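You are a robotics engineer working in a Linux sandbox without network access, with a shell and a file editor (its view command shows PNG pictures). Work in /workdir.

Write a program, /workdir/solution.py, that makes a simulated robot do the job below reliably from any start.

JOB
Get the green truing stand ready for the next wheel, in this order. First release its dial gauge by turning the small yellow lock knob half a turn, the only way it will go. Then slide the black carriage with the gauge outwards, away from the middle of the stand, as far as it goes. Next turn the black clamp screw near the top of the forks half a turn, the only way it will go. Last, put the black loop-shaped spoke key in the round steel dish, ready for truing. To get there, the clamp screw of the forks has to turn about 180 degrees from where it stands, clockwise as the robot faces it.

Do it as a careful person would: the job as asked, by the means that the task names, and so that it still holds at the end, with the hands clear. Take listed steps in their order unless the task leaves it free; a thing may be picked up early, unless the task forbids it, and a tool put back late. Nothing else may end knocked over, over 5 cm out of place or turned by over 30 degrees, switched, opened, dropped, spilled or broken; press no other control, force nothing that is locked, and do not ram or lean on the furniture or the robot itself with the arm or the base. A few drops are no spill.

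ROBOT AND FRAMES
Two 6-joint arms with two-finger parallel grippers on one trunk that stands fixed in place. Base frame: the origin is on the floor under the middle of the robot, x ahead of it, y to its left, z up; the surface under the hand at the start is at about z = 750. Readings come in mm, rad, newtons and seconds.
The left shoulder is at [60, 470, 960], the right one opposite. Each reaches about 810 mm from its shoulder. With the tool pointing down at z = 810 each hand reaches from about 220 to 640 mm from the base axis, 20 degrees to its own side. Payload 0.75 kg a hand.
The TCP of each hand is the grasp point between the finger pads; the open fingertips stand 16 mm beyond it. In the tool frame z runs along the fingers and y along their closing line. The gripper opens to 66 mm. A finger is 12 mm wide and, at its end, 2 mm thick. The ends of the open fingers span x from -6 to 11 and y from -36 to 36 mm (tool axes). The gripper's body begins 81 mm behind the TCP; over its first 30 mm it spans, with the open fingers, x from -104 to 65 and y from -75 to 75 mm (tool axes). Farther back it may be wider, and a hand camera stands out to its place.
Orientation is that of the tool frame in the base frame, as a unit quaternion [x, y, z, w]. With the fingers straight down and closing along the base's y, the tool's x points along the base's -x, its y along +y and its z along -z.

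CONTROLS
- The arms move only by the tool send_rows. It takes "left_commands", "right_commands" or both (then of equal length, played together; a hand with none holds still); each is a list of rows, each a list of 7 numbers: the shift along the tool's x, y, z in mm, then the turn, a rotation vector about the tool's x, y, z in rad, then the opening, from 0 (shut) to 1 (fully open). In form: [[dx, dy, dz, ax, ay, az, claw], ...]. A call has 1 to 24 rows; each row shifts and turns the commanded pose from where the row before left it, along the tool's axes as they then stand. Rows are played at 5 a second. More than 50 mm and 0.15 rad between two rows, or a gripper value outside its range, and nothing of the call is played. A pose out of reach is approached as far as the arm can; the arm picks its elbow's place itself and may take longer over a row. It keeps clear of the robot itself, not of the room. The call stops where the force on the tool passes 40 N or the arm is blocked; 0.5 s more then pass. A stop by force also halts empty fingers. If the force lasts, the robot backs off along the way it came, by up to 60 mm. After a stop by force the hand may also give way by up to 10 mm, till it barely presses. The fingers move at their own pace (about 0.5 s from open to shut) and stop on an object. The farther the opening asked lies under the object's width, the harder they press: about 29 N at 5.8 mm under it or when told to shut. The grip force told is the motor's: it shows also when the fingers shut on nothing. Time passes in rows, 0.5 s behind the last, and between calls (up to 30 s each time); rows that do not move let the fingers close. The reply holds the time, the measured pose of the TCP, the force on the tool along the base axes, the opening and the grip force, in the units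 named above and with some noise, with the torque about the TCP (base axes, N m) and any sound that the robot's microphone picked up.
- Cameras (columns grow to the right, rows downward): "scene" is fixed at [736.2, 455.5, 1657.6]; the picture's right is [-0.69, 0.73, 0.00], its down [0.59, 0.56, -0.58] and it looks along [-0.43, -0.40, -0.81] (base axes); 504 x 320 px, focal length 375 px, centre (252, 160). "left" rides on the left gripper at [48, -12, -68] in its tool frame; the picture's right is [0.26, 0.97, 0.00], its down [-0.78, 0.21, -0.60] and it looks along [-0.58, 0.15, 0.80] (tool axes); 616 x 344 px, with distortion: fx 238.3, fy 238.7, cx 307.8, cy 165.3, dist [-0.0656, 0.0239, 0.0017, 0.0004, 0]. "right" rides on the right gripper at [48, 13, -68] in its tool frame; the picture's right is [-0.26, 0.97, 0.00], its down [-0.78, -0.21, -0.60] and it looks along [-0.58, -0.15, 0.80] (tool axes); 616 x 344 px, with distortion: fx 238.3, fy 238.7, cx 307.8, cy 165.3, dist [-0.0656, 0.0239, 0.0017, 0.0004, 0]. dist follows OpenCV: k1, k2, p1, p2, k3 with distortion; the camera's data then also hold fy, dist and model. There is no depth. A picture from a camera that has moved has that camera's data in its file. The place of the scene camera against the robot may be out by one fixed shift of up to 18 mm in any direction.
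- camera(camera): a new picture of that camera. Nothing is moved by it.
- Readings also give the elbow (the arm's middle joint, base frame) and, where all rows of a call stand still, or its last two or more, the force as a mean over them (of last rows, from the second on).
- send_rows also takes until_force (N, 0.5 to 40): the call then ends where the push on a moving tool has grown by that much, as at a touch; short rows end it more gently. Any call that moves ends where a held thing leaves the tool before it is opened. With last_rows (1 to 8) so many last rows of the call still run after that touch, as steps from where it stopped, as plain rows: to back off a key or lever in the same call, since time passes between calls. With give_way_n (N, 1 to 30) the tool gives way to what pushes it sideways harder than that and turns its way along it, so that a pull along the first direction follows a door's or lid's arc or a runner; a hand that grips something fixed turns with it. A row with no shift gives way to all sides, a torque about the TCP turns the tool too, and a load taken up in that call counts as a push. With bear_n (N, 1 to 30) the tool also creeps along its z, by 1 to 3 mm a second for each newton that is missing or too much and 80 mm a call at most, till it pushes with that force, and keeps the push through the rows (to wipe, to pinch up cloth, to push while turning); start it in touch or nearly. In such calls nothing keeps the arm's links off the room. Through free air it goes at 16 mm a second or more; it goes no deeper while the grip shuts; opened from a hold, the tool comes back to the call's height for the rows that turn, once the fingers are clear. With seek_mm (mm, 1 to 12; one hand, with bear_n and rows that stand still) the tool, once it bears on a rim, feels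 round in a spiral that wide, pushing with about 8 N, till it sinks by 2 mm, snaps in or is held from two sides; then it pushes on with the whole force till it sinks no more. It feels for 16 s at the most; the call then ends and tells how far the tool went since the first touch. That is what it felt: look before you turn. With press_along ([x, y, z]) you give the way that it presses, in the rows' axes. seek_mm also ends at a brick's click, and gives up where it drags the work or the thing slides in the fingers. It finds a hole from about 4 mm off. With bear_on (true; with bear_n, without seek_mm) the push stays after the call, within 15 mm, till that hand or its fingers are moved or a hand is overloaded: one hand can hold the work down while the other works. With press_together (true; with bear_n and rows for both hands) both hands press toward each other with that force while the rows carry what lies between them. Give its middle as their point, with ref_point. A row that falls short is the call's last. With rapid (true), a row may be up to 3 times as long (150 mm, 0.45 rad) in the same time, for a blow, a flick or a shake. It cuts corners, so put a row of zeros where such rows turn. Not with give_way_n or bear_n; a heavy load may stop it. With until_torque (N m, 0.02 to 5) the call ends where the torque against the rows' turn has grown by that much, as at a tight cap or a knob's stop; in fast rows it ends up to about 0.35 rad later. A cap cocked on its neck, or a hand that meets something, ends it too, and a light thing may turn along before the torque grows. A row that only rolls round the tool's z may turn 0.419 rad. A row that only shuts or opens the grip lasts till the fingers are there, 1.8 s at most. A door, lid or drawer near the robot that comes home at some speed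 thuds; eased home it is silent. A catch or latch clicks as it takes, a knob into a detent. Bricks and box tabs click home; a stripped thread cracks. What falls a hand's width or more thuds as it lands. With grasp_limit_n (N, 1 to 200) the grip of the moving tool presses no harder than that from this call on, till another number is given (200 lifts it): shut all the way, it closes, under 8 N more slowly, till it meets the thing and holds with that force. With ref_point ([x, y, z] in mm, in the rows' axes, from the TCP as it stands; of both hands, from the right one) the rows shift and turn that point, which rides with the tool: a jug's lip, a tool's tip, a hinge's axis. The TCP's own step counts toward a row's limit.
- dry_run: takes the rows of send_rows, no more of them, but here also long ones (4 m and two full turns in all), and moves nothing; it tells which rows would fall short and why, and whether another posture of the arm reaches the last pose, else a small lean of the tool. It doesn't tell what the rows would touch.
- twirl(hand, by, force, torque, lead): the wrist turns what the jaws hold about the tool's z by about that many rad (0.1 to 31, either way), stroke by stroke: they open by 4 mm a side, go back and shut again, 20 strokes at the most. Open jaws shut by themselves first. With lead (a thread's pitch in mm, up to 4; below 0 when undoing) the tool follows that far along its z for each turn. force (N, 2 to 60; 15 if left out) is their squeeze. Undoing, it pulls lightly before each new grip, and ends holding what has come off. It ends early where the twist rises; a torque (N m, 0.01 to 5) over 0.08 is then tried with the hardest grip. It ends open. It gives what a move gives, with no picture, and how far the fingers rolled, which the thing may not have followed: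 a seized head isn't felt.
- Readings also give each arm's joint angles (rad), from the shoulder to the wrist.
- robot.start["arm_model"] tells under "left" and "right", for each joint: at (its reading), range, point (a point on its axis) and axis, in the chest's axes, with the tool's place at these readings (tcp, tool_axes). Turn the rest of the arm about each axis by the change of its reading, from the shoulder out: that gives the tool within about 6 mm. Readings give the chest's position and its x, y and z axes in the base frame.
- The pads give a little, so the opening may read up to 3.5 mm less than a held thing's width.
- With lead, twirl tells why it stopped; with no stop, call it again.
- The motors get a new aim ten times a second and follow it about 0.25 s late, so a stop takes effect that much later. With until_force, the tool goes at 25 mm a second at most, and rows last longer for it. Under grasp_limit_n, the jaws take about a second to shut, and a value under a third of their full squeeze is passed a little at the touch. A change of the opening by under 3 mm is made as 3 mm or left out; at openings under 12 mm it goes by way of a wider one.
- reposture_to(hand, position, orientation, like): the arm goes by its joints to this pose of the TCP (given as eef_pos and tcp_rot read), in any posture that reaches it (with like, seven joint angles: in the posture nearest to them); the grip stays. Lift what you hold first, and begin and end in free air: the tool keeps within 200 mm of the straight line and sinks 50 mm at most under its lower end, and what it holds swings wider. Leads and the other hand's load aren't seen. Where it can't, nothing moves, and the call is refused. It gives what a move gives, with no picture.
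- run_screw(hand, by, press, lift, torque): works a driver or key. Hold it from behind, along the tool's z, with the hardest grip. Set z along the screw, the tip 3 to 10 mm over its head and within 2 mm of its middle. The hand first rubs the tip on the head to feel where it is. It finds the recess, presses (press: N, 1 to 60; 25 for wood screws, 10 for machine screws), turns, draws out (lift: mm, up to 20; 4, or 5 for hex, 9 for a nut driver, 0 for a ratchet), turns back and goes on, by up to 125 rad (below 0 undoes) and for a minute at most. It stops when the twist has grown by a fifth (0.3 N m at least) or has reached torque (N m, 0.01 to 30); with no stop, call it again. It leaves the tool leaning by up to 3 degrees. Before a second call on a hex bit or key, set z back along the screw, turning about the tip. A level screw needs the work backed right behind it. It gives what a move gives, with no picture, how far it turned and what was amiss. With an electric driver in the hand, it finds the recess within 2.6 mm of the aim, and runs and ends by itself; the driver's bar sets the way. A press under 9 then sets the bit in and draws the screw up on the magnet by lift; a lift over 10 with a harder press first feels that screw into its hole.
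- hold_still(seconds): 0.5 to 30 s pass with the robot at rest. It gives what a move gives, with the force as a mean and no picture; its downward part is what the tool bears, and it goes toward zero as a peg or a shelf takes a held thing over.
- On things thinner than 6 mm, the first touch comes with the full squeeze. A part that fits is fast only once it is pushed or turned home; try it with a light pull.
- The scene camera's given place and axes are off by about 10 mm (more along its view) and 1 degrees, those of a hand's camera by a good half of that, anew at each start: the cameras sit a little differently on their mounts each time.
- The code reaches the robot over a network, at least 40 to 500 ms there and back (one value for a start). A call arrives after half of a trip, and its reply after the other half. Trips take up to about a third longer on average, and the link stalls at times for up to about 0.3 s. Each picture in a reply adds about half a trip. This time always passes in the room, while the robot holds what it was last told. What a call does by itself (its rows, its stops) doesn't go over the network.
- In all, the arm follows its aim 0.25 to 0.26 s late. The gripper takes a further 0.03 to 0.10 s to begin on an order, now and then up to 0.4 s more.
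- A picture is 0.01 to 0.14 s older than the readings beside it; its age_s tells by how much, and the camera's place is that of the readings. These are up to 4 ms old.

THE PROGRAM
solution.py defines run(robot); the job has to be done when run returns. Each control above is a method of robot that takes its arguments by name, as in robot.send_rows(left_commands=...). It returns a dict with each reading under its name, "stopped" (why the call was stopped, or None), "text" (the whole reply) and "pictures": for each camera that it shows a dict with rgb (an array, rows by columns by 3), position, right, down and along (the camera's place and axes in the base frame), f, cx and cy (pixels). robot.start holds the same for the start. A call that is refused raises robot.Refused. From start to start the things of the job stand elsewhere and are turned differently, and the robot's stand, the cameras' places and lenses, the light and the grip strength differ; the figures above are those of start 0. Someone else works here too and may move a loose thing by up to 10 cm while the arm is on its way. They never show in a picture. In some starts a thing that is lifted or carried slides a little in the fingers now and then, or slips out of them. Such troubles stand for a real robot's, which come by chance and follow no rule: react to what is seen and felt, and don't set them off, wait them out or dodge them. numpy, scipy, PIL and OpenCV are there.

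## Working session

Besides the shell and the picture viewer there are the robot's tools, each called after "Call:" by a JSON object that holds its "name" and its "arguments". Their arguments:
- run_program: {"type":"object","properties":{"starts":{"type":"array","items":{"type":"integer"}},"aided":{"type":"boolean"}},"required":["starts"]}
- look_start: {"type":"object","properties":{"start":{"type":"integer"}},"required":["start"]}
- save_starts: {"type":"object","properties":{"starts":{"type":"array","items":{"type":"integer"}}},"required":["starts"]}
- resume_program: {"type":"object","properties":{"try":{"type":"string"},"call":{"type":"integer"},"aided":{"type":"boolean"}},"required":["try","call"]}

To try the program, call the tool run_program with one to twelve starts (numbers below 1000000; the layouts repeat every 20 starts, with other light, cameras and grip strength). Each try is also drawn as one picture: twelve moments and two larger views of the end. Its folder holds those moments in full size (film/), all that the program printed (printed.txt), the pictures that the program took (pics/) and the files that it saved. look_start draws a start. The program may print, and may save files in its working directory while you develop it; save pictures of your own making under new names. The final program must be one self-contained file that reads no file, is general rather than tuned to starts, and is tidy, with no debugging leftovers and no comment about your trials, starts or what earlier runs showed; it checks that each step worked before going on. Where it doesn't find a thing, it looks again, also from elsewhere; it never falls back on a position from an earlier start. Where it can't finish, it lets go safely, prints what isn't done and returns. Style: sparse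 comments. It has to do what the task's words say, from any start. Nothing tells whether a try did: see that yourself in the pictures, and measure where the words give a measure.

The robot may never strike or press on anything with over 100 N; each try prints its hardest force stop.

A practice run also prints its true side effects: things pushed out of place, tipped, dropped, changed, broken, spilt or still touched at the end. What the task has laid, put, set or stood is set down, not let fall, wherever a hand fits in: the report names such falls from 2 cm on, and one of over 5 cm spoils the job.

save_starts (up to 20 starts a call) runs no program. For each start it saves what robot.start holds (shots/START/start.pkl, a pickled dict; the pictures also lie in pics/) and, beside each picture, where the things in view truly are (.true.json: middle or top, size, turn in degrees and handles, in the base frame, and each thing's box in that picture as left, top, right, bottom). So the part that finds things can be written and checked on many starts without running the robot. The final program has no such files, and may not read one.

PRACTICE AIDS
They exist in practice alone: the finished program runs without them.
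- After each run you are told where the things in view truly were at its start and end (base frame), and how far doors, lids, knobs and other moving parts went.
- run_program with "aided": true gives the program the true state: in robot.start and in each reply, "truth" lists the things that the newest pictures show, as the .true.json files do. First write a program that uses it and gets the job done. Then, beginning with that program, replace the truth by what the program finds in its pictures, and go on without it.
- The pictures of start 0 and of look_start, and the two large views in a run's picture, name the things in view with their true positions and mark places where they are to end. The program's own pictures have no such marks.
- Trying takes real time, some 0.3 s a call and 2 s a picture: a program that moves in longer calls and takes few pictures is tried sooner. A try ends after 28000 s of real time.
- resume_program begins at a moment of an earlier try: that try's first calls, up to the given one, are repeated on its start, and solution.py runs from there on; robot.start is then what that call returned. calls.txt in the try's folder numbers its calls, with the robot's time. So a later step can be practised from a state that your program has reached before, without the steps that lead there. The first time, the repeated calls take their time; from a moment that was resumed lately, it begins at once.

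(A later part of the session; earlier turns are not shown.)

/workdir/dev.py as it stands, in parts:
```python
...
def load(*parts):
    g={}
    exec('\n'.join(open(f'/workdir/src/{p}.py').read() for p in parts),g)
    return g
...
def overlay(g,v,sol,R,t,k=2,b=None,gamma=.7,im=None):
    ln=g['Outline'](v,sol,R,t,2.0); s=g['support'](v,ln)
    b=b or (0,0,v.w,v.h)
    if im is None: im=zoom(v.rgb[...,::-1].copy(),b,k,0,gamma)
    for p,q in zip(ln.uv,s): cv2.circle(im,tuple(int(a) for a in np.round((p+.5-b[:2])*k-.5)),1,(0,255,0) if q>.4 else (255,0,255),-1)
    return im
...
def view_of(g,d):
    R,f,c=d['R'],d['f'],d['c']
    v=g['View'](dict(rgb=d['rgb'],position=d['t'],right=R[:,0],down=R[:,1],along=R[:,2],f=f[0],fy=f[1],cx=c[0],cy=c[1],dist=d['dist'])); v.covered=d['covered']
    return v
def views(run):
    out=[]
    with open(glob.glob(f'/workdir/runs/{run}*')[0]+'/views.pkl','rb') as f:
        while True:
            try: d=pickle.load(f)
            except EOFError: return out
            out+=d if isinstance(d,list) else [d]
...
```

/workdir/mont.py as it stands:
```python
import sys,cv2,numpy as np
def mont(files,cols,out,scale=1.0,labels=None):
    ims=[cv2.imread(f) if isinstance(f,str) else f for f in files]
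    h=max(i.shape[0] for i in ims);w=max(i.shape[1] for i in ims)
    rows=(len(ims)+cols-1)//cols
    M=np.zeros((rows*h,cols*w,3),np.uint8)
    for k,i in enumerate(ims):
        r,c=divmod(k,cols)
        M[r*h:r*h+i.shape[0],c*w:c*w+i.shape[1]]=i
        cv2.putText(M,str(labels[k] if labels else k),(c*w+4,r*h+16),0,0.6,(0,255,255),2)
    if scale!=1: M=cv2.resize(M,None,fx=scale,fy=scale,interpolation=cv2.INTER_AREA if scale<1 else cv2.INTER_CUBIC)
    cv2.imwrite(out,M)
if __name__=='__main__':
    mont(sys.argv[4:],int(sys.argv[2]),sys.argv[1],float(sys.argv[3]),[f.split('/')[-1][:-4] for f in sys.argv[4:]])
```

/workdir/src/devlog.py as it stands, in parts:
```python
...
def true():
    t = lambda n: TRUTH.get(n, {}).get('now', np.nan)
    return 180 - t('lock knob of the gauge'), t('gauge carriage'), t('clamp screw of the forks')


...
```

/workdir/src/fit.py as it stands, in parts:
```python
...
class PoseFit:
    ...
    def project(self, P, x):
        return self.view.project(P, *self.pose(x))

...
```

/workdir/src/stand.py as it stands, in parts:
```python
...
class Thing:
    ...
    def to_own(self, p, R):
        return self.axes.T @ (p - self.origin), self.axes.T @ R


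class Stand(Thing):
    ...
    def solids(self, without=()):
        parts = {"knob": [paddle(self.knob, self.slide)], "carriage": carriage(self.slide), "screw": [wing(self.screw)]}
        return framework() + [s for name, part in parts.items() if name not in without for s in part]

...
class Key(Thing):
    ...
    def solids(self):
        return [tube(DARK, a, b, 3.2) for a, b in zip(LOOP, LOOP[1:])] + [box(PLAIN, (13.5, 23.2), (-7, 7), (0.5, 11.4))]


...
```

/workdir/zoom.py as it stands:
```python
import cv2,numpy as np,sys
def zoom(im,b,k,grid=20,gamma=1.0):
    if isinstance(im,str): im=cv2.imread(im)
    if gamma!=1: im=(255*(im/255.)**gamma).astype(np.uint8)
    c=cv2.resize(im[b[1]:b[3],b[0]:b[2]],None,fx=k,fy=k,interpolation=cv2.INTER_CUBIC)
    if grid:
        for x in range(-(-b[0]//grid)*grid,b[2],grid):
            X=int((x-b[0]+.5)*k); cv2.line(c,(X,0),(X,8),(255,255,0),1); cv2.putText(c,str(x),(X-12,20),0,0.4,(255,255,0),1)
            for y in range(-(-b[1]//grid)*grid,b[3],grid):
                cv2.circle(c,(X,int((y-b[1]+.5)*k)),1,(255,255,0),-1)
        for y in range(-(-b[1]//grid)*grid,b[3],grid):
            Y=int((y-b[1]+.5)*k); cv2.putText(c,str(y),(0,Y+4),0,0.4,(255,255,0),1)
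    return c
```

```bash
cd /workdir && cat src/job.py src/key.py src/main.py
```

```text
FINGERTIP = np.array([7.8, 0.0, TIP_Z])


def sight(hand, stand, without=(), wide=False):
    """Corrects the tool's pose by the stand in a new picture, which is returned in the stand's frame."""
    for attempt in range(4):
        if attempt >= 2:
            hand.back_out(20)
        view = hand.look()
        t, R = stand.to_own(view.t, view.R)
        guess = view, stand.solids(without), R, t, stand.to_own(*hand.pose)[0]
        fit = PoseFit(*guess, 3.5, 12.0).solve(200, 8, 3) if wide else PoseFit(*guess, 1.0, 3.0).solve(60, 4)
        view.R, view.t, score = fit
        log('    sight %.2f' % score, 'W' * wide, end=' ')  # DEV
        if score > (0.5 if wide else 0.42):
            hand.correct(*stand.to_base(view.t, view.R))
            log(hand.shift, np.degrees(rotvec(hand.twist)))  # DEV
            return view
        keep('lost', view)  # DEV
        wide = True
    raise Failed("the stand was lost from view")


def read_turn(hand, stand, part, shape, expected):
    """The turn of a flat grip in degrees; it looks the same every half turn, so the nearest value counts."""
    view = sight(hand, stand, (part,))
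    turn, score = best_setting(view, shape, np.radians(np.arange(0, 180, 6)))
    keep(part, view)  # DEV
    if score < 0.15:
        raise Failed(f"the {part} could not be made out")
    turn = np.degrees(turn)
    turn += 180 * np.round((expected - turn) / 180)
    setattr(stand, part, np.radians(turn))
    log('  %s %.1f (%.2f) true' % (part, turn, score), np.array(true()))  # DEV
    return turn


def close_in(hand, stand, point, place, R, stops):
    """Brings a point of the tool along the fingers to a place on the stand, looking at each stop."""
    for out in stops:
        hand.settle(point, *stand.to_base(place - out * R[:, 2], R), tol=1.5)
        sight(hand, stand)
    target, R = stand.to_base(place, R)
    for _ in range(2):
        if hand.settle(point, target, R):
            log('  in', hand.place_of(point) - target, *state(hand))  # DEV
            return True
        log('  NOT in', hand.place_of(point) - target, *state(hand))  # DEV
        hand.steer(point, target - 16 * R[:, 2], R)
    return False


def lean(rise, roll=0.0):
    """The tool on the knob's side, camera underneath, raised and then rolled about the knob's axis (degrees)."""
    rise = np.radians(rise)
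    return rot(Y * np.radians(roll)) @ frame([0, -np.cos(rise), -np.sin(rise)], X)


def before_knob(stand, out, *angles):
    R = lean(*angles)
    return stand.to_base(KNOB - stand.slide * X - out * R[:, 2], R)


def approach_knob(hand, stand, rise):
    hand.move(stand.to_base(KNOB + [0, 130, 230], lean(rise)), before_knob(stand, 130, rise), width=33, rest=2)
    sight(hand, stand, ("knob",), wide=True)
    hand.move(before_knob(stand, 70, rise), rest=2)


def read_knob(hand, stand, expected):
    return read_turn(hand, stand, "knob", lambda a: [paddle(a, stand.slide).across(Y)], expected)


def knob_stroke(hand, stand, rise, first, last, depth, opening):
    """Pinches the knob and rolls the hand about its axis. Returns the knob's turn in degrees."""
    log('stroke %d %.0f %.0f' % (rise, first, last))  # DEV
    point = FINGERTIP - lean(rise).T @ [0, 0.08 * rise - 0.9, -depth]
    turn, R = np.degrees(stand.knob), lean(rise, first)
    hand.move(before_knob(stand, 48, rise, first), width=opening, rest=1)
    if close_in(hand, stand, point, KNOB + (0.5 - stand.slide) * X, R, (24, 9)):
        hand.grip(0)
        log('  shut', *state(hand))  # DEV
        for roll in np.linspace(first, last, int(np.ceil((last - first) / 6)) + 1)[1:]:
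            if hand.width < 3 or hand.strained() or hand.moment @ stand.axes[:, 1] < -1.0:
                break
            here = stand.to_own(hand.place_of(point), R)[0]
            # Leaning on the carriage's inner stop keeps it from sliding before its turn.
            here[0] = KNOB[0] + 2.0
            if hand.steer(point, *stand.to_base(here, lean(rise, roll)), held=True):
                break
            log('  roll %.1f' % np.degrees(np.arctan2(-hand.pose[1][2, 1], hand.pose[1][0, 1])), *state(hand))  # DEV
        hand.relax()
        hand.grip(opening + 2)
    turn = read_knob(hand, stand, min(turn + 20, 130) if turn > 60 else turn + 45)
    hand.back_out(45)
    return turn


def release_knob(hand, stand):
    """Turns the knob anticlockwise to its stop in short strokes; it lies too low for the hand to roll far.

    Strokes from above take it past upright, strokes from the robot's side lay it over, and a last one
    from above brings it home."""
    top = 21
    rise = next((r for r in (58, 54) if hand.stretch(*before_knob(stand, 0, r, top)) < EASY_STRETCH), 51)
    approach_knob(hand, stand, rise)
    turn = read_knob(hand, stand, min(np.degrees(stand.knob), 130))
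    arc = [(rise, 5), (76, -10), (76, -35), (76, -55)]
    sideways = upright = False
    for _ in range(18):
        before = turn
        if sideways != ((98 if upright else 106) < turn < 154):
            sideways = not sideways
            path = arc if sideways else arc[::-1]
            hand.move(*[before_knob(stand, 75, *angles) for angles in path], rest=2)
            sight(hand, stand, wide=True)
        upright = not sideways and 25 <= turn < 154
        if sideways:
            first = np.clip(turn - 172, -63, -58)
            turn = knob_stroke(hand, stand, 76, first, first + 13 if turn < 113 else -34, 5.5, 29)
        elif upright:
            turn = knob_stroke(hand, stand, rise, np.clip(turn - 65, -20, top - 5), top, 12, 29)
        elif turn < 25:
            turn = knob_stroke(hand, stand, rise, -20, top, 8, 32)
        else:
            turn = knob_stroke(hand, stand, rise, np.clip(turn - 180, -20, -6), max(160 - turn, 0) + 4, 7, 32)
        if turn > 177 or min(before, turn) > 171:
            return
    raise Failed("the lock knob would not turn to its stop")


def read_slide(hand, stand):
    def shape(slide):
        return [s.across(X) for s in carriage(slide) + [paddle(stand.knob, slide)]]

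    view = sight(hand, stand, ("knob", "carriage"))
    stand.slide, score = best_setting(view, shape, np.arange(-2, TRAVEL + 4, 2.0), 0.15)
    keep('slide', view)  # DEV
    log('  slide %.1f (%.2f) true' % (stand.slide, score), np.array(true()))  # DEV
    if score < 0.2:
        raise Failed("the carriage could not be made out")
    return stand.slide


def pull_carriage(hand, stand, R):
    begin = here = stand.to_own(hand.place_of(FINGERTIP), R)[0]
    to_go, stalled = TRAVEL - stand.slide, 0
    for _ in range(26):
        gone = begin[0] - here[0]
        if hand.steer(FINGERTIP, *stand.to_base(begin - X * np.clip(to_go - 3, gone + 1.5, gone + 7), R)):
            break
        before, here = here, stand.to_own(hand.place_of(FINGERTIP), R)[0]
        log('  pull', here - begin, *state(hand))  # DEV
        stalled = stalled + 1 if before[0] - here[0] < 0.4 else 0
        if stalled >= (2 if gone > to_go - 3 else 4):
            break
    stand.slide += begin[0] - here[0]


def slide_carriage(hand, stand):
    """Pinches the carriage's foot and draws it along the rail until it stops."""
    R = lean(52)
    approach_knob(hand, stand, 52)
    read_slide(hand, stand)
    for _ in range(4):
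        place = np.array([KNOB[0] - stand.slide, 98.0, 25.0])
        hand.move(stand.to_base(place - 60 * R[:, 2], R), width=46)
        if close_in(hand, stand, FINGERTIP, place, R, (35, 15)):
            hand.grip(20)
            log('  shut', *state(hand))  # DEV
            if hand.width > 26:
                pull_carriage(hand, stand, R)
            hand.relax()
            hand.grip(46)
        hand.back_out(45)
        if read_slide(hand, stand) > TRAVEL - 1.5:
            return
    raise Failed("the carriage did not reach its outer stop")


def facing_screw(roll):
    return rot(X * np.radians(roll)) @ frame(X, -Y)


def read_screw(hand, stand, expected):
    return read_turn(hand, stand, "screw", lambda a: [wing(a).across(X)], expected)


def turn_screw(hand, stand):
    """Pinches the wing of the clamp screw and rolls it half a turn clockwise."""
    point = np.array([2.0, 0.0, 9.0])
    route = [(WING + [-130, -30, 90], frame([1, 0, -1], Y))]
    route += [(WING - 90 * X, facing_screw(roll)) for roll in (180, 120, 60, 0)]
    hand.move(*[stand.to_base(*pose) for pose in route], width=24, rest=2)
    sight(hand, stand, ("screw",), wide=True)
    hand.settle(point, *stand.to_base(WING - 45 * X, facing_screw(0)), tol=2)
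    turn = read_screw(hand, stand, np.degrees(stand.screw))
    if stand.screw_goal is None:
        stand.screw_goal = turn + 180
    goal = stand.screw_goal
    roll = 0
    for _ in range(5):
        if abs(turn - goal) < 8:
            return
        hand.move(*[stand.to_base(WING - 50 * X, facing_screw(r)) for r in ((roll + turn) / 2, turn)], width=24)
        roll = turn
        if close_in(hand, stand, point, WING, facing_screw(turn), (24,)):
            hand.grip(0)
            log('  shut', *state(hand))  # DEV
            for aim in np.linspace(turn, goal, int(abs(goal - turn) / 13) + 2)[1:]:
                if not 3 < hand.width < 12:
                    break
                if hand.steer(point, hand.place_of(point), stand.axes @ facing_screw(aim), held=True):
                    break
                roll = aim
                stand.screw = np.radians(roll)
                log('  roll %.1f' % np.degrees(np.arctan2(-hand.pose[1][2, 1], -hand.pose[1][1, 1])), *state(hand))  # DEV
            hand.relax()
            hand.grip(24)
        hand.back_out(40)
        turn = read_screw(hand, stand, roll)
    if abs(turn - goal) >= 8:
        raise Failed("the clamp screw would not make its half turn")
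KEY_GRIP = np.array([-10.0, 0.0, 0.0])
KEY_OPENING = 60.0
CARRY_HEIGHT = 72.0


def downward(heading, tilt):
    """Fingers down, with the camera behind them as seen along the heading; tilt (degrees) points them ahead."""
    return rot(Z * heading) @ rot(-Y * np.radians(tilt)) @ frame(-Z, Y)


def lowest_tip(R):
    return min((FINGERTIP, FINGERTIP - 9.8 * X), key=lambda tip: R[2] @ tip)


def bearing(hand, place):
    return np.arctan2(*(place - hand.shoulder)[1::-1])


def wrapped(angle):
    return (angle + np.pi) % (2 * np.pi) - np.pi


def strain(hand, place, heading, tilt, others):
    """How awkward it is to have the fingertips at a place: near other things, far out or far turned."""
    R = downward(heading, tilt)
    p = place - R @ lowest_tip(R)
    points = p + hull(KEY_OPENING, hand.mount) @ R.T
    clearance = min(thing.clearance(points) for thing in others)
    turn = abs(np.degrees(wrapped(heading - bearing(hand, place))))
    return (max(22 - clearance, 0) + 3 * max(6 - clearance, 0) + max(hand.stretch(p, R) - EASY_STRETCH + 10, 0)
            + 0.1 * abs(tilt) + 0.02 * turn + 2 * max(turn - 105, 0))


def look_over(hand, stand, place):
    """Brings the camera to where it sees a place on the bench from above, clear of the fingers."""
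    heading = bearing(hand, place)
    back = rot(Z * heading)[:, 0]
    poses = [(np.array([*place[:2], BENCH + height]) - behind * back, tilt)
             for height, behind, tilt in ((150, 60, 0), (150, 110, 10), (150, 170, 22), (220, 130, 10))]
    tips, tilt = min(poses, key=lambda pose: strain(hand, pose[0], heading, pose[1], [stand]))
    R = downward(heading, tilt)
    hand.move((tips - TIP_Z * R[:, 2], R), rest=2)


def spot(hand, finder, near, reach, stand):
    """Looks for a loose thing around a place; its size and shape also correct the hand's height and tilt."""
    view = hand.look()
    keep('spot', view, near=near, finder=finder.__name__)  # DEV
    for thing in finder(view, near, reach):
        if thing.score > 0.55 and not stand.hides(thing.origin, view.t):
            t, R, score = fit_thing(view, thing, np.array([1.5, 1.5, 6.0]), 5.0)
            log('    spot %s %.2f %.2f' % (thing.name, thing.score, score), thing.origin, '%.0f' % np.degrees(thing.yaw), end=' ')  # DEV
            if score > 0.45:
                hand.correct(t, R)
                log(hand.shift, np.degrees(rotvec(hand.twist)))  # DEV
                return thing
    log('    not spotted')  # DEV
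    return None


def search(hand, finder, stand, last_seen=None):
    """Finds a loose thing: where it was last seen, where the scene camera hints, then all over the hand's reach."""
    side = np.array([1, np.sign(hand.shoulder[1]), 1])

    def places():
        if last_seen is not None:
            yield last_seen
        scene = View(hand.robot.camera(camera="scene")["pictures"]["scene"])
        keep('scene', scene)  # DEV
        for thing in finder(scene, side * [420, 220, 0], 280):
            if (thing.score > 0.5 and not stand.hides(thing.origin, scene.t)
                    and 200 < np.linalg.norm((thing.origin - hand.shoulder)[:2]) < 720):
                yield thing.origin
        for x, y in ((330, 300), (300, 130), (450, 180), (570, 200), (540, 350), (420, 430)):
            yield side * [x, y, BENCH]

    for place in places():
        log('  look at', place)  # DEV
        look_over(hand, stand, place)
        thing = spot(hand, finder, place, 200, stand)
        if thing and np.linalg.norm(thing.origin - place) > 60:
            look_over(hand, stand, thing.origin)
            thing = spot(hand, finder, thing.origin, 130, stand)
        if thing:
            return thing
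    return None


def touch_down(hand, tip, place, R):
    """Lowers the fingertips onto a place in small steps, until they sink no more."""
    hand.settle(tip, place + 6 * Z, R, tol=1.5)
    for _ in range(8):
        height = hand.place_of(tip)[2]
        if hand.steer(tip, np.array([*place[:2], height - 2.5]), R):
            break
        log('  down', hand.place_of(tip) - place, *state(hand))  # DEV
        if height - hand.place_of(tip)[2] < 0.8 and height < place[2] + 3:
            break
    return hand.place_of(tip)[2] - place[2]


def choose_drop(hand, stand, dish, tilt, heading):
    """A place on the dish's floor and a heading for the hand, near its present one."""
    ahead = bearing(hand, dish.origin)
    options = []
    for short in (0, 12, 24):
        place = dish.origin + 2 * Z - short * rot(Z * ahead)[:, 0]
        for aim in ahead + np.radians(np.arange(-90, 91, 22.5)):
            swing = abs(np.degrees(wrapped(aim - heading)))
            cost = strain(hand, place, aim, tilt, [stand, dish]) + 0.2 * short + 0.02 * swing + max(swing - 100, 0)
            options.append((cost, place, aim))
    return min(options, key=lambda option: option[0])


def choose_grasp(hand, stand, key, dish):
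    """The heading and tilt for a grip across the loop's straight sides that also suits setting it down."""
    place = key.origin + key.axes @ KEY_GRIP
    options = [(strain(hand, place, heading, tilt, [stand, dish]) + choose_drop(hand, stand, dish, tilt, heading)[0],
                heading, tilt) for heading in (key.yaw, key.yaw + np.pi) for tilt in range(-30, 31, 10)]
    log('  grasps', np.array([o[0] for o in options]))  # DEV
    return min(options)[1:]


def holds_key(hand):
    return hand.width > 30


def pick_key(hand, stand, key, dish):
    """Grips the key and lifts it. Returns the hand's heading and tilt, or None if the key is not held."""
    heading, tilt = choose_grasp(hand, stand, key, dish)
    log('pick', np.degrees(wrapped(heading - bearing(hand, key.origin))), tilt)  # DEV
    offset, R = heading - key.yaw, downward(heading, tilt)
    tip = lowest_tip(R)
    hand.move((key.origin - 160 * R[:, 2], R), width=KEY_OPENING)
    for out in (60, 22):
        hand.settle(tip, key.origin + key.axes @ KEY_GRIP - out * R[:, 2], R, tol=2)
        seen = spot(hand, keys_in, key.origin, 60, stand)
        if not seen or np.linalg.norm(seen.origin - key.origin) > 25 or abs(wrapped(seen.yaw - key.yaw)) > 0.3:
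            return None
        key, heading = seen, seen.yaw + offset
        R = downward(heading, tilt)
    place = key.origin + key.axes @ KEY_GRIP
    if touch_down(hand, tip, place, R) > 5:
        return None
    hand.grip(0)
    log('  shut', *state(hand))  # DEV
    hand.steer(tip, place + 15 * Z, R)
    log('  lifted', hand.place_of(tip) - place, *state(hand))  # DEV
    return (heading, tilt) if holds_key(hand) else None


def carry(hand, tip, place, R):
    hand.move((np.array([*place[:2], BENCH + CARRY_HEIGHT]) - R @ tip, R), step=18.0, turn=0.09)
    hand.steer(tip, np.array([*place[:2], BENCH + CARRY_HEIGHT]), R)
    log('  carried', hand.place_of(tip), *state(hand))  # DEV


def lay_key(hand, stand, dish, heading, tilt):
    """Carries the key over the dish, looks at the dish again and sets the key on its floor."""
    R = downward(heading, tilt)
    tip = lowest_tip(R)
    carry(hand, tip, hand.place_of(tip), R)
    own = stand.to_own(hand.place_of(tip), R)[0]
    if own[1] < PLATE[1] + 70:
        carry(hand, tip, stand.to_base(np.array([own[0], PLATE[1] + 70, 0]), R)[0], R)
    for _ in range(4):
        _, place, heading = choose_drop(hand, stand, dish, tilt, heading)
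        R = downward(heading, tilt)
        if not holds_key(hand):
            return
        carry(hand, tip, place, R)
        seen = spot(hand, dishes_in, dish.origin, 120, stand)
        if seen and np.linalg.norm(seen.origin - dish.origin) < 25:
            place = place + seen.origin - dish.origin
            dish.put(seen.origin, 0.0)
            break
        seen = seen or search(hand, dishes_in, stand, dish.origin)
        if not seen:
            raise Failed("the steel dish was not found")
        dish.put(seen.origin, 0.0)
    else:
        raise Failed("the steel dish did not stay in place")
    if holds_key(hand):
        hand.settle(tip, np.array([*place[:2], BENCH + 55]), R, tol=3)
        touch_down(hand, tip, place, R)
        log('  release', *state(hand))  # DEV
        hand.grip(hand.width + 12)


def rise_clear(hand):
    p, R = hand.pose
    if p[2] < BENCH + 150:
        hand.move(([*p[:2], BENCH + 165], R))
    hand.grip(OPEN)


def put_key_in_dish(hand, stand):
    dish = search(hand, dishes_in, stand)
    if not dish:
        raise Failed("the steel dish was not found")
    last_seen = None
    for _ in range(8):
        key = search(hand, keys_in, stand, last_seen)
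        if not key:
            raise Failed("the spoke key was not found")
        if np.linalg.norm(key.origin - dish.origin) < 130:
            dish = spot(hand, dishes_in, dish.origin, 120, stand) or dish
            if np.linalg.norm(key.origin - dish.origin) < DISH_RADIUS - 25:
                return
        grasp = pick_key(hand, stand, key, dish)
        if grasp:
            lay_key(hand, stand, dish, *grasp)
        last_seen = hand.pose[0] * [1, 1, 0] + BENCH * Z
        rise_clear(hand)
    raise Failed("the spoke key would not stay in the fingers")
def find_stand(robot, hands, pictures):
    """Places the stand by the scene camera and a hand's camera, and by more pictures if those miss it."""
    views = [View(pictures[name]) for name in ("scene", "right")]
    for attempt in range(3):
        found = [stand for stand in map(stand_in, views) if stand]
        if found:
            log('stand', *[s.origin for s in found], np.degrees([s.yaw for s in found]))  # DEV
            return np.mean([stand.origin for stand in found], 0), found[0].yaw
        views = [View(robot.camera(camera="scene")["pictures"]["scene"])]
        for hand in hands:
            hand.withdraw()
            heading = bearing(hand, np.array([450.0 + 100 * attempt, 0, 0]))
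            hand.move((hand.pose[0], downward(heading, 10 * attempt)), rest=2)
            views.append(hand.look())
    raise Failed("the truing stand was not found")


def run(robot):
    left, right = Hand(robot, "left"), Hand(robot, "right")
    steps = [("release the gauge's lock knob", left, release_knob),
             ("slide the carriage outwards", left, slide_carriage),
             ("turn the clamp screw half a turn", right, turn_screw),
             ("put the spoke key in the dish", left, put_key_in_dish)]
    steps = steps[FIRST:LAST]  # DEV
    setbacks = 0
    try:
        stand = Stand(*find_stand(robot, (left, right), robot.start["pictures"]))
        if FIRST >= 2 and RESUMED: stand.knob, stand.slide = np.pi, 40.0  # DEV
        right.withdraw()
        while steps:
            _, hand, step = steps[0]
            log('==', steps[0][0])  # DEV
            try:
                step(hand, stand)
                steps.pop(0)
                setbacks = 0
            except (Failed, robot.Refused):
                log('SETBACK', traceback.format_exc())  # DEV
                setbacks += 1
                if setbacks == 3:
                    raise
            finally:
                hand.withdraw()
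            if setbacks:
                scene = View(robot.camera(camera="scene")["pictures"]["scene"])
                seen = stand_in(scene)
                if seen and np.linalg.norm(seen.origin - stand.origin) > 35:
                    stand.put(seen.origin, seen.yaw)
    except (Failed, robot.Refused) as why:
        print(f"Stopped, as {why}. Not done: {'; '.join(text for text, _, _ in steps)}.")
```

```bash
cd /workdir && cat t13.py t19.py dev.py t16.py; ls runs | tail -20; nproc
```

```text
from dev import *
import time
g=load('kin','cam','fit','hand','stand','find')
for s in range(int(sys.argv[1]),int(sys.argv[2])):
    d=pickle.load(open(f'shots/{s}/start.pkl','rb'))
    th={t['name']:t for t in json.load(open(f'shots/{s}/pics/000_scene.true.json'))['things']}
    O=np.array(th['truing stand']['centre'])[:2];K=th['spoke key'];D=th['steel parts dish']
    v=g['View'](d['pictures']['scene']);t0=time.time()
    f=[g['stand_in'](g['View'](d['pictures'][c])) for c in('scene','right')]
    out=['-' if r is None else '%d,%d'%tuple(r[0][:2]-O) for r in f]
    ks=g['keys_in'](v,(420,200),300);ds=g['dishes_in'](v,(420,200),300)
    k=ks[0];dy=(np.degrees(g['rotvec'](k.axes)[2])-K['yaw']+180)%360-180
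    print(s,*out,'| key %.2f %.2f'%(k.score,ks[1].score),(k.origin-K['centre'])[:2].astype(int),'%d'%dy,'| dish %.2f %.2f'%(ds[0].score,ds[1].score),(ds[0].origin-D['centre'])[:2].astype(int),'%.1fs'%(time.time()-t0))
from dev import *
import time
src='\n'.join(open(f'/workdir/src/{p}.py').read() for p in ('kin','cam','fit','hand','stand','find'))
G={}
for cue in ('DARK','GREEN'):
    G[cue]={};exec(src.replace('tube(DARK','tube('+cue),G[cue])
g=G['DARK']
for run,idx in (('012_start23',(0,1,2,3,4,6)),('012_start27',(0,3,4,8)),('012_start39',(0,1,3,8,10,20))):
    V=[d for d in views(run) if d['tag']=='spot' and d['finder']=='keys_in']
    for i in idx:
        d=V[i];v=view_of(g,d);K=d['truth']['spoke key'];t0=time.time()
        ks=g['keys_in'](v,K['centre'],60,13*(K['centre'][2]>760));dt=time.time()-t0
        w=lambda y:(np.degrees(y)-K['yaw']+180)%360-180
        out='%s %2d h%3.0f T %.2f %.2f yaw %4.0f'%(run[-2:],i,v.t[2]-750,ks[0].score,ks[1].score if len(ks)>1 else 0,w(ks[0].yaw))
        for cue in G:
            k=G[cue]['Key'](ks[0].origin,ks[0].yaw);t,R,sc=G[cue]['fit_thing'](v,k,np.array([3,3,6.]),5.)
            out+=' | %s %.2f yaw %4.0f d%s dz %5.1f tilt%s'%(cue[0],sc,w(k.yaw),(k.origin-K['centre'])[:2].round(),t[2]-v.t[2],np.degrees(g['rotvec'](R@v.R.T))[:2].round(1))
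        print(out,'%.1fs'%dt)
import sys,json,pickle,glob,os
import numpy as np,cv2
np.set_printoptions(precision=2,suppress=True,linewidth=160)
from mont import mont
from zoom import zoom
def load(*parts):
    g={}
    exec('\n'.join(open(f'/workdir/src/{p}.py').read() for p in parts),g)
    return g
def pic(path):
    path=path[:-4] if path.endswith('.png') else path
    d=json.load(open(path+'.json')); d['rgb']=cv2.imread(path+'.png')[...,::-1].copy(); return d
def overlay(g,v,sol,R,t,k=2,b=None,gamma=.7,im=None):
    ln=g['Outline'](v,sol,R,t,2.0); s=g['support'](v,ln)
    b=b or (0,0,v.w,v.h)
    if im is None: im=zoom(v.rgb[...,::-1].copy(),b,k,0,gamma)
    for p,q in zip(ln.uv,s): cv2.circle(im,tuple(int(a) for a in np.round((p+.5-b[:2])*k-.5)),1,(0,255,0) if q>.4 else (255,0,255),-1)
    return im
def adjust(g,items,model,par,free,reaches=(4,3,2,2),prior=3.0,verbose=True):
    """items: dicts with v,R,t (current), R0,t0,st,ss (priors), args. Joint Gauss-Newton on poses and parameters."""
    rot,rotvec=g['rot'],g['rotvec']; p0=dict(par)
    for reach in reaches:
        m=len(free); blocks=[]
        for it in items:
            acc=[]
            for v,args in it.get('views') or [(it['v'],it.get('args',{}))]:
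                sol=model(par,**args); ln=g['Outline'](v,sol,it['R'],it['t'])
                d,tr=g['find_edges'](v,ln,reach)
                Jp=np.zeros((len(d),m))
                for k,n in enumerate(free):
                    q=dict(par); q[n]+=.05
                    Jp[:,k]=((v.project(ln.points(model(q,**args))[0],it['R'],it['t'])-ln.uv)*ln.n).sum(1)/.05
                Jx=np.stack([((v.project(ln.P,rot(e[:3]*1e-4)@it['R'],it['t']+e[3:]*1e-4)-ln.uv)*ln.n).sum(1)/1e-4 for e in np.eye(6)],1)
                acc.append((d,tr,Jp,Jx))
            d,tr,Jp,Jx=[np.concatenate(a) for a in zip(*acc)]
            x0=np.r_[rotvec(it['R']@it['R0'].T),it['t']-it['t0']]; W=1/np.r_[[np.radians(it['st'])]*3,[it['ss']]*3]**2
            blocks.append([d,tr,Jp,Jx,x0,W,np.zeros(6)])
        dp=np.zeros(m); pv=np.array([par[n]-p0[n] for n in free])
        for sc in np.array([2,1,.7,.5])*max(reach/2.5,1):
            A=np.eye(m)/prior**2; b=-pv/prior**2; keep=[]
            for d,tr,Jp,Jx,x0,W,dx in blocks:
                w=.3*tr/(1+((d-Jp@dp-Jx@dx)/sc)**2)**2
                Hxx=np.linalg.inv((Jx.T*w)@Jx+np.diag(W)); Hpx=(Jp.T*w)@Jx; bx=(Jx.T*w)@d-W*x0
                A+=(Jp.T*w)@Jp-Hpx@Hxx@Hpx.T; b+=(Jp.T*w)@d-Hpx@Hxx@bx; keep.append((Hxx,Hpx,bx))
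            dp=np.linalg.solve(A,b)
            for B,(Hxx,Hpx,bx) in zip(blocks,keep): B[6]=Hxx@(bx-Hpx.T@dp)
        for k,n in enumerate(free): par[n]+=dp[k]
        for it,B in zip(items,blocks): it['R']=rot(B[6][:3])@it['R']; it['t']=it['t']+B[6][3:]
    sd=np.sqrt(np.diag(np.linalg.inv(A)))
    if verbose: print(' '.join(f'{n}={par[n]:.2f}({s:.2f})' for n,s in zip(free,sd)))
    return par
def view_of(g,d):
    R,f,c=d['R'],d['f'],d['c']
    v=g['View'](dict(rgb=d['rgb'],position=d['t'],right=R[:,0],down=R[:,1],along=R[:,2],f=f[0],fy=f[1],cx=c[0],cy=c[1],dist=d['dist'])); v.covered=d['covered']
    return v
def views(run):
    out=[]
    with open(glob.glob(f'/workdir/runs/{run}*')[0]+'/views.pkl','rb') as f:
        while True:
            try: d=pickle.load(f)
            except EOFError: return out
            out+=d if isinstance(d,list) else [d]
def traces(run):
    out=[]
    with open(glob.glob(f'/workdir/runs/{run}*')[0]+'/trace.pkl','rb') as f:
        while True:
            try: out.append(pickle.load(f))
            except EOFError: return out
from dev import *
import time
g=load('kin','cam','fit','hand','stand','find','arm','devlog','job','key','main'); globals().update({k:v for k,v in g.items() if k not in('log','keep')})
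g['log']=lambda *a,**k:None
class Rb: pass
for s in range(20):
    d=pickle.load(open(f'shots/{s}/start.pkl','rb'));rb=Rb();rb.start=d;h=Hand(rb,'left')
    th={t['name']:t for t in json.load(open(f'shots/{s}/pics/000_scene.true.json'))['things']}
    S=Stand(th['truing stand']['centre'],0);S.slide=40;D=Dish(th['steel parts dish']['centre'],0);K=Key(th['spoke key']['centre'],np.radians(th['spoke key']['yaw']))
    t0=time.time();hd,tilt=choose_grasp(h,S,K,D);c,pl,aim=choose_drop(h,S,D,tilt,hd);dt=time.time()-t0
    def info(place,hd):
        R=downward(hd,tilt);p=place-R@lowest_tip(R);P=p+hull(60,h.mount)@R.T
        q,e=h.chain.ik(p,R,np.r_[h.home[:6],0])
        return 'turn %4.0f clS %3.0f clD %3.0f str %3.0f j2 %.2f j6 %.2f j7 %5.2f e%.0f'%(np.degrees(wrapped(hd-bearing(h,place))),S.clearance(P),D.clearance(P),h.stretch(p,R),q[1],q[5],q[6],e)
    print('%2d tilt %3d'%(s,tilt),info(K.origin+K.axes@KEY_GRIP,hd),'| short %2.0f'%np.linalg.norm((pl-D.origin)[:2]),info(pl,aim),'%.1fs'%dt)
002_start0
003_start1
003_start12
003_start19
003_start6
004_start0
005_start0
005_start19
006_start16
006_start19
007_start0
008_start0
009_start10
010_start19
012_start23
012_start27
012_start39
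013_start39
2
```

```bash
cd /workdir && sed -i "s/tuple(r\[0\]\[:2\]-O)/tuple(r.origin[:2]-O)/" t13.py && (python t13.py 0 20 > /tmp/a.txt & python t13.py 20 40 > /tmp/b.txt; wait; cat /tmp/a.txt /tmp/b.txt)
```

```text
0 -7,15 -4,-8 | key 0.53 0.27 [-7 16] 0 | dish 0.80 0.53 [-9 12] 2.0s
1 23,-3 3,0 | key 0.39 0.27 [28 -7] 0 | dish 0.61 0.54 [24 10] 1.9s
2 15,8 1,-5 | key 0.37 0.27 [ -2 -11] 4 | dish 0.97 0.53 [ 2 -8] 1.9s
3 -5,4 -10,2 | key 0.39 0.28 [-30 -25] 6 | dish 0.90 0.58 [-31 -33] 1.9s
4 9,21 -1,10 | key 0.44 0.30 [11  3] -2 | dish 0.75 0.57 [6 5] 1.9s
5 12,4 3,9 | key 0.47 0.27 [ -2 -23] -7 | dish 0.59 0.55 [ 4 -5] 1.9s
6 8,18 3,7 | key 0.73 0.44 [15 12] 5 | dish 0.51 0.49 [  88 -176] 1.9s
7 19,-2 1,-3 | key 0.34 0.27 [  79 -158] -175 | dish 0.56 0.49 [9 2] 1.9s
8 9,3 3,7 | key 0.53 0.28 [ -9 -34] 2 | dish 0.97 0.59 [ -6 -25] 1.9s
9 -3,6 -1,6 | key 0.27 0.27 [-115  380] -20 | dish 0.84 0.57 [ -9 -11] 1.9s
10 0,16 -6,-5 | key 0.34 0.27 [15 -4] 93 | dish 0.65 0.53 [ 3 16] 1.9s
11 19,-1 -4,11 | key 0.52 0.35 [-5 10] 0 | dish 0.65 0.49 [-2  5] 1.9s
12 -19,-11 6,4 | key 0.41 0.32 [4 6] -4 | dish 0.57 0.52 [ -3 -10] 1.9s
13 12,7 8,-12 | key 0.61 0.33 [-1  0] 0 | dish 0.84 0.55 [-4 -6] 1.9s
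14 18,-3 2,10 | key 0.34 0.27 [ 16 -13] 2 | dish 0.99 0.62 [12 -4] 1.9s
15 -16,6 4,13 | key 0.30 0.27 [  90 -210] -177 | dish 0.60 0.52 [-15 -20] 2.0s
16 8,-5 2,11 | key 0.48 0.27 [ 20 -24] -1 | dish 0.55 0.53 [-131 -151] 2.0s
17 5,1 3,-2 | key 0.40 0.30 [-14 -14] 4 | dish 0.57 0.50 [ -2 -13] 2.0s
18 5,0 2,0 | key 0.31 0.31 [382 -76] 63 | dish 0.73 0.48 [8 2] 2.0s
19 -14,25 -3,-18 | key 0.65 0.28 [-10  34] -1 | dish 1.00 0.67 [-7 35] 2.0s
20 8,25 -2,-9 | key 0.37 0.27 [ 5 -8] 0 | dish 0.94 0.62 [6 3] 1.9s
21 -22,0 0,2 | key 0.55 0.27 [ -8 -27] 0 | dish 0.97 0.52 [-12 -23] 1.9s
22 -14,17 -3,2 | key 0.38 0.27 [-6  3] 4 | dish 0.85 0.64 [-1 -5] 1.9s
23 -3,-1 -10,-4 | key 0.65 0.28 [ -8 -21] 6 | dish 0.99 0.70 [-10 -24] 1.9s
24 -5,12 0,-3 | key 0.78 0.33 [-17 -17] 5 | dish 0.83 0.47 [-15   2] 1.9s
25 -19,10 4,22 | key 0.46 0.35 [-72  -1] 0 | dish 0.75 0.52 [-47  25] 1.9s
26 -18,0 -7,5 | key 0.53 0.29 [-29  -6] 5 | dish 0.63 0.59 [-32  -5] 1.9s
27 -16,13 4,-1 | key 0.32 0.27 [-59 -26] -9 | dish 0.97 0.54 [-39 -13] 1.9s
28 -12,9 3,5 | key 0.50 0.28 [-11  20] 2 | dish 0.55 0.55 [  36 -313] 1.9s
29 1,27 5,4 | key 0.33 0.31 [ 109 -216] 47 | dish 0.84 0.51 [-12  37] 1.9s
30 15,11 -11,-6 | key 0.70 0.28 [17 -8] -4 | dish 0.76 0.61 [27 -8] 1.9s
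31 13,2 1,7 | key 0.49 0.30 [-3 -6] 0 | dish 1.00 0.55 [-2 -7] 1.9s
32 -1,9 -2,0 | key 0.45 0.32 [-2 10] -4 | dish 0.80 0.54 [-6  5] 1.9s
33 -15,-4 0,-6 | key 0.59 0.29 [-25  -8] 0 | dish 0.67 0.47 [-28   6] 2.0s
34 7,-1 -1,13 | key 0.36 0.27 [ 18 -13] 2 | dish 0.84 0.53 [  9 -13] 2.0s
35 28,-4 5,2 | key 0.27 0.27 [-114  382] 48 | dish 0.70 0.48 [ 9 -8] 2.0s
36 0,7 0,9 | key 0.48 0.34 [10 -4] -1 | dish 0.62 0.53 [-140 -124] 2.0s
37 11,17 0,3 | key 0.53 0.32 [18  4] -3 | dish 0.98 0.60 [19  5] 2.0s
38 11,0 -3,10 | key 0.26 0.26 [ 426 -178] -18 | dish 0.69 0.52 [  5 -13] 2.0s
39 13,5 -5,-14 | key 0.79 0.37 [  2 -22] -1 | dish 0.63 0.53 [  5 -22] 2.0s
```

```bash
cd /workdir && python t16.py
```

```text
 0 tilt   0 turn    6 clS  33 clD 122 str 406 j2 0.54 j6 0.74 j7  0.10 e0 | short  0 turn    0 clS 139 clD  17 str 494 j2 0.75 j6 0.96 j7 -0.00 e0 1.0s
 1 tilt  10 turn  -43 clS 119 clD  21 str 383 j2 0.49 j6 0.57 j7 -0.98 e0 | short  0 turn  -22 clS 181 clD  18 str 498 j2 0.77 j6 0.81 j7 -0.48 e0 1.0s
 2 tilt   0 turn   78 clS  76 clD 137 str 314 j2 0.35 j6 0.54 j7  1.33 e0 | short  0 turn   45 clS 113 clD  17 str 542 j2 0.91 j6 1.12 j7  0.77 e0 1.0s
 3 tilt   0 turn   76 clS 113 clD  30 str 327 j2 0.38 j6 0.57 j7  1.30 e0 | short  0 turn   22 clS  69 clD  17 str 490 j2 0.74 j6 0.95 j7  0.39 e0 1.0s
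 4 tilt   0 turn  -40 clS  41 clD  43 str 533 j2 0.87 j6 1.08 j7 -0.68 e0 | short  0 turn    0 clS 141 clD  17 str 522 j2 0.83 j6 1.05 j7 -0.00 e0 1.0s
 5 tilt   0 turn  102 clS  70 clD 109 str 419 j2 0.57 j6 0.76 j7  1.76 e0 | short  0 turn   22 clS 190 clD  17 str 475 j2 0.70 j6 0.91 j7  0.39 e0 1.0s
 6 tilt   0 turn  -10 clS  85 clD  57 str 304 j2 0.33 j6 0.53 j7 -0.16 e0 | short  0 turn    0 clS  75 clD  17 str 474 j2 0.70 j6 0.90 j7 -0.00 e0 1.0s
 7 tilt -20 turn  -82 clS   4 clD 252 str 492 j2 0.77 j6 1.06 j7 -1.08 e0 | short  0 turn  -68 clS  91 clD   9 str 547 j2 0.95 j6 1.30 j7 -0.94 e0 1.0s
 8 tilt  10 turn  -18 clS  43 clD 117 str 363 j2 0.45 j6 0.48 j7 -0.44 e0 | short  0 turn    0 clS  66 clD  18 str 519 j2 0.83 j6 0.86 j7 -0.00 e0 1.0s
 9 tilt   0 turn   93 clS  73 clD 134 str 392 j2 0.51 j6 0.70 j7  1.60 e0 | short  0 turn    0 clS 172 clD  17 str 463 j2 0.67 j6 0.88 j7 -0.00 e0 1.0s
10 tilt   0 turn   44 clS 110 clD  63 str 347 j2 0.42 j6 0.61 j7  0.75 e0 | short  0 turn   22 clS  69 clD  17 str 549 j2 0.93 j6 1.14 j7  0.39 e0 1.0s
11 tilt  10 turn   10 clS  42 clD  65 str 459 j2 0.67 j6 0.69 j7  0.22 e0 | short 12 turn    0 clS  74 clD  14 str 546 j2 0.92 j6 0.95 j7 -0.00 e0 1.0s
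12 tilt  20 turn  -45 clS  94 clD  75 str 420 j2 0.59 j6 0.58 j7 -1.31 e0 | short  0 turn  -22 clS 118 clD  13 str 543 j2 0.93 j6 0.79 j7 -0.56 e0 1.0s
13 tilt  10 turn   79 clS  27 clD  71 str 554 j2 0.96 j6 1.14 j7  1.50 e0 | short  0 turn    0 clS 141 clD  18 str 552 j2 0.95 j6 0.98 j7 -0.00 e0 1.0s
14 tilt  10 turn  -32 clS 113 clD 128 str 339 j2 0.40 j6 0.45 j7 -0.80 e0 | short  0 turn    0 clS 171 clD  18 str 549 j2 0.93 j6 0.96 j7 -0.00 e0 1.1s
15 tilt   0 turn  -60 clS  60 clD 248 str 395 j2 0.51 j6 0.71 j7 -1.03 e0 | short  0 turn  -90 clS  86 clD  17 str 549 j2 0.93 j6 1.14 j7 -1.56 e0 1.0s
16 tilt   0 turn  -49 clS  84 clD  50 str 305 j2 0.33 j6 0.53 j7 -0.84 e0 | short  0 turn  -22 clS  46 clD  17 str 491 j2 0.74 j6 0.95 j7 -0.39 e0 1.1s
17 tilt  20 turn  -20 clS 170 clD 116 str 330 j2 0.41 j6 0.26 j7 -0.94 e0 | short  0 turn    0 clS  71 clD  13 str 553 j2 0.97 j6 0.79 j7 -0.00 e0 1.1s
18 tilt  10 turn   84 clS  59 clD 190 str 455 j2 0.66 j6 0.85 j7  1.68 e0 | short  0 turn    0 clS 142 clD  18 str 551 j2 0.94 j6 0.98 j7 -0.00 e0 1.1s
19 tilt  20 turn  -55 clS  87 clD  12 str 446 j2 0.65 j6 0.70 j7 -1.45 e0 | short  0 turn    0 clS  52 clD  12 str 534 j2 0.89 j6 0.72 j7 -0.00 e0 1.1s
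```

```bash
cd /workdir && cat mont.py zoom.py && cat > t20.py <<'E'
from dev import *
ims=[]
for s in (5,7,9,15,18,29,35,38,10,25,27,3):
    th={t['name']:t for t in json.load(open(f'shots/{s}/pics/000_scene.true.json'))['things']}
    K=th['spoke key'];b=K['box'];c=((b[0]+b[2])//2,(b[1]+b[3])//2)
    im=cv2.imread(f'shots/{s}/pics/000_scene.png');im=cv2.copyMakeBorder(im,40,40,40,40,0)
    z=cv2.resize(im[int(c[1]):int(c[1])+80,int(c[0]):int(c[0])+80],None,fx=3.5,fy=3.5,interpolation=cv2.INTER_CUBIC)
    cv2.putText(z,'%d %s'%(s,[int(x) for x in K['centre'][:2]]),(4,16),0,.5,(0,255,255),1);ims.append(z)
cv2.imwrite('v/a.png',np.vstack([np.hstack(ims[k:k+4]) for k in (0,4,8)]))
E
python t20.py
```

```text
import sys,cv2,numpy as np
def mont(files,cols,out,scale=1.0,labels=None):
    ims=[cv2.imread(f) if isinstance(f,str) else f for f in files]
    h=max(i.shape[0] for i in ims);w=max(i.shape[1] for i in ims)
    rows=(len(ims)+cols-1)//cols
    M=np.zeros((rows*h,cols*w,3),np.uint8)
    for k,i in enumerate(ims):
        r,c=divmod(k,cols)
        M[r*h:r*h+i.shape[0],c*w:c*w+i.shape[1]]=i
        cv2.putText(M,str(labels[k] if labels else k),(c*w+4,r*h+16),0,0.6,(0,255,255),2)
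    if scale!=1: M=cv2.resize(M,None,fx=scale,fy=scale,interpolation=cv2.INTER_AREA if scale<1 else cv2.INTER_CUBIC)
    cv2.imwrite(out,M)
if __name__=='__main__':
    mont(sys.argv[4:],int(sys.argv[2]),sys.argv[1],float(sys.argv[3]),[f.split('/')[-1][:-4] for f in sys.argv[4:]])
import cv2,numpy as np,sys
def zoom(im,b,k,grid=20,gamma=1.0):
    if isinstance(im,str): im=cv2.imread(im)
    if gamma!=1: im=(255*(im/255.)**gamma).astype(np.uint8)
    c=cv2.resize(im[b[1]:b[3],b[0]:b[2]],None,fx=k,fy=k,interpolation=cv2.INTER_CUBIC)
    if grid:
        for x in range(-(-b[0]//grid)*grid,b[2],grid):
            X=int((x-b[0]+.5)*k); cv2.line(c,(X,0),(X,8),(255,255,0),1); cv2.putText(c,str(x),(X-12,20),0,0.4,(255,255,0),1)
            for y in range(-(-b[1]//grid)*grid,b[3],grid):
                cv2.circle(c,(X,int((y-b[1]+.5)*k)),1,(255,255,0),-1)
        for y in range(-(-b[1]//grid)*grid,b[3],grid):
            Y=int((y-b[1]+.5)*k); cv2.putText(c,str(y),(0,Y+4),0,0.4,(255,255,0),1)
    return c
```

View /workdir/v/a.png

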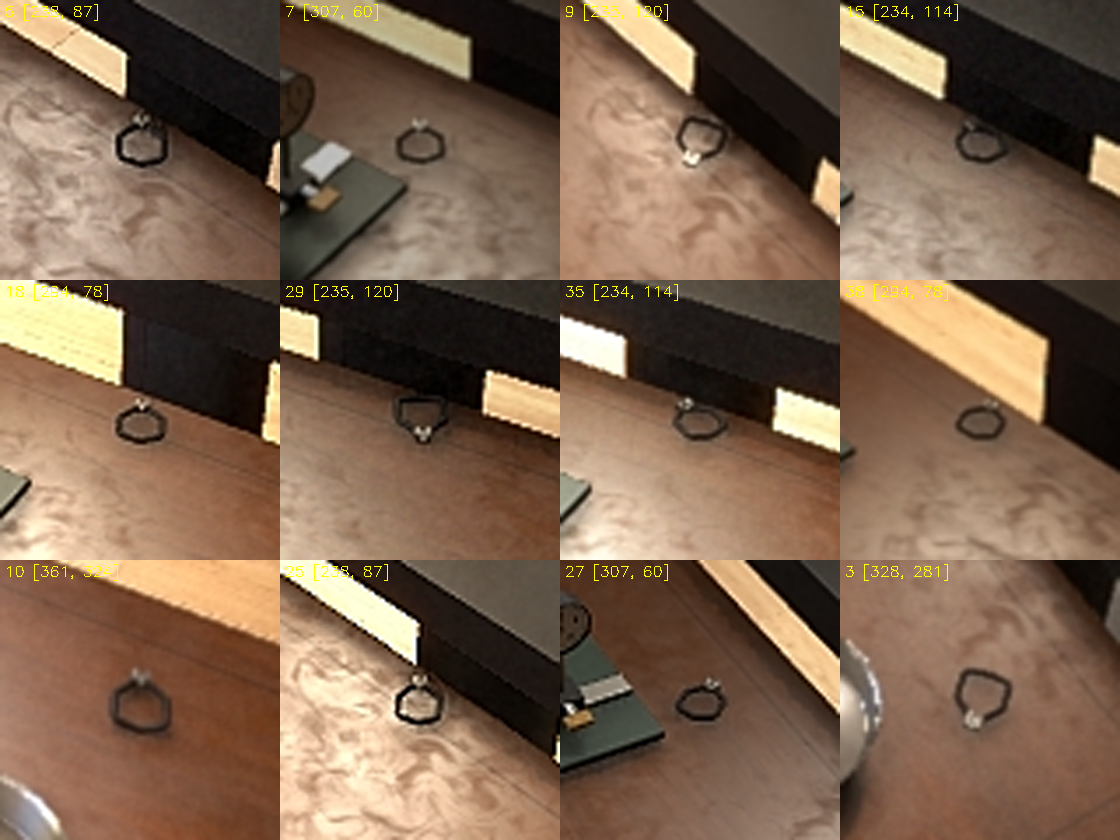

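```bash
cd /workdir && cat > t21.py <<'E'
from dev import *
g=load('kin','cam','fit','hand','stand','find')
ims=[]
for run,idx in (('012_start23',(0,2,3,4)),('012_start27',(0,3)),('012_start39',(0,3))):
    V=[d for d in views(run) if d['tag']=='spot' and d['finder']=='keys_in']
    for i in idx:
        d=V[i];v=view_of(g,d);K=d['truth']['spoke key']
        k=g['keys_in'](v,K['centre'],60,13*(K['centre'][2]>760))[0]
        t,R,sc=g['fit_thing'](v,k,np.array([3,3,6.]),5.)
        t,R=k.to_own(t,R)
        c=v.project(np.zeros(3),R,t).astype(int);r=int(36*240/np.linalg.norm(t))
        b=np.array([max(c[0]-r,0),max(c[1]-r,0),min(c[0]+r,616),min(c[1]+r,344)])
        a=zoom(v.rgb[...,::-1].copy(),b,145/r,0,.7)
        o=overlay(g,v,k.solids(),R,t,145/r,b)
        ims+= [a,o]
mont(ims,4,'v/a.png')
E
python t21.py
```

```text
Traceback (most recent call last):
  File "/workdir/t21.py", line 14, in <module>
    o=overlay(g,v,k.solids(),R,t,145/r,b)
  File "/workdir/dev.py", line 15, in overlay
    b=b or (0,0,v.w,v.h)
      ^^^^^^^^^^^^^^^^^^
ValueError: The truth value of an array with more than one element is ambiguous. Use a.any() or a.all()
```

View /workdir/v/a.png

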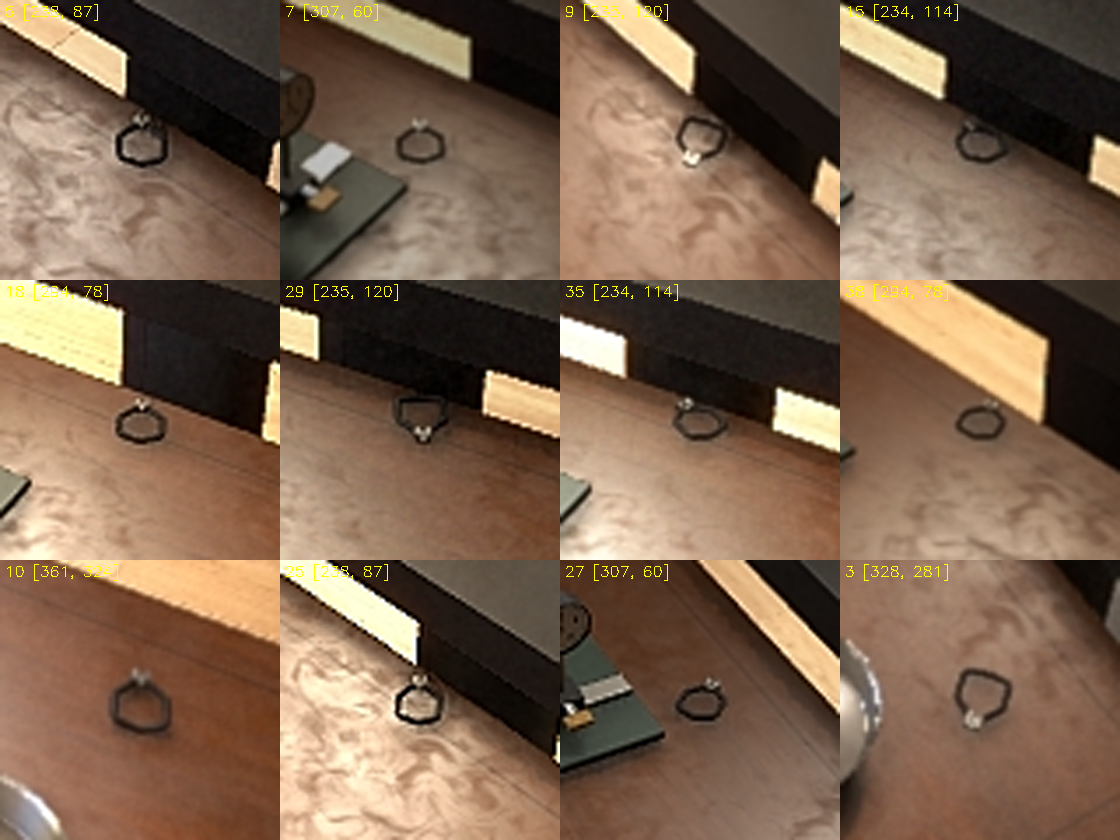

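```bash
cd /workdir && sed -i 's/    b=b or (0,0,v.w,v.h)/    b=(0,0,v.w,v.h) if b is None else b/' dev.py && python t21.py
```

```text
(no output)
```

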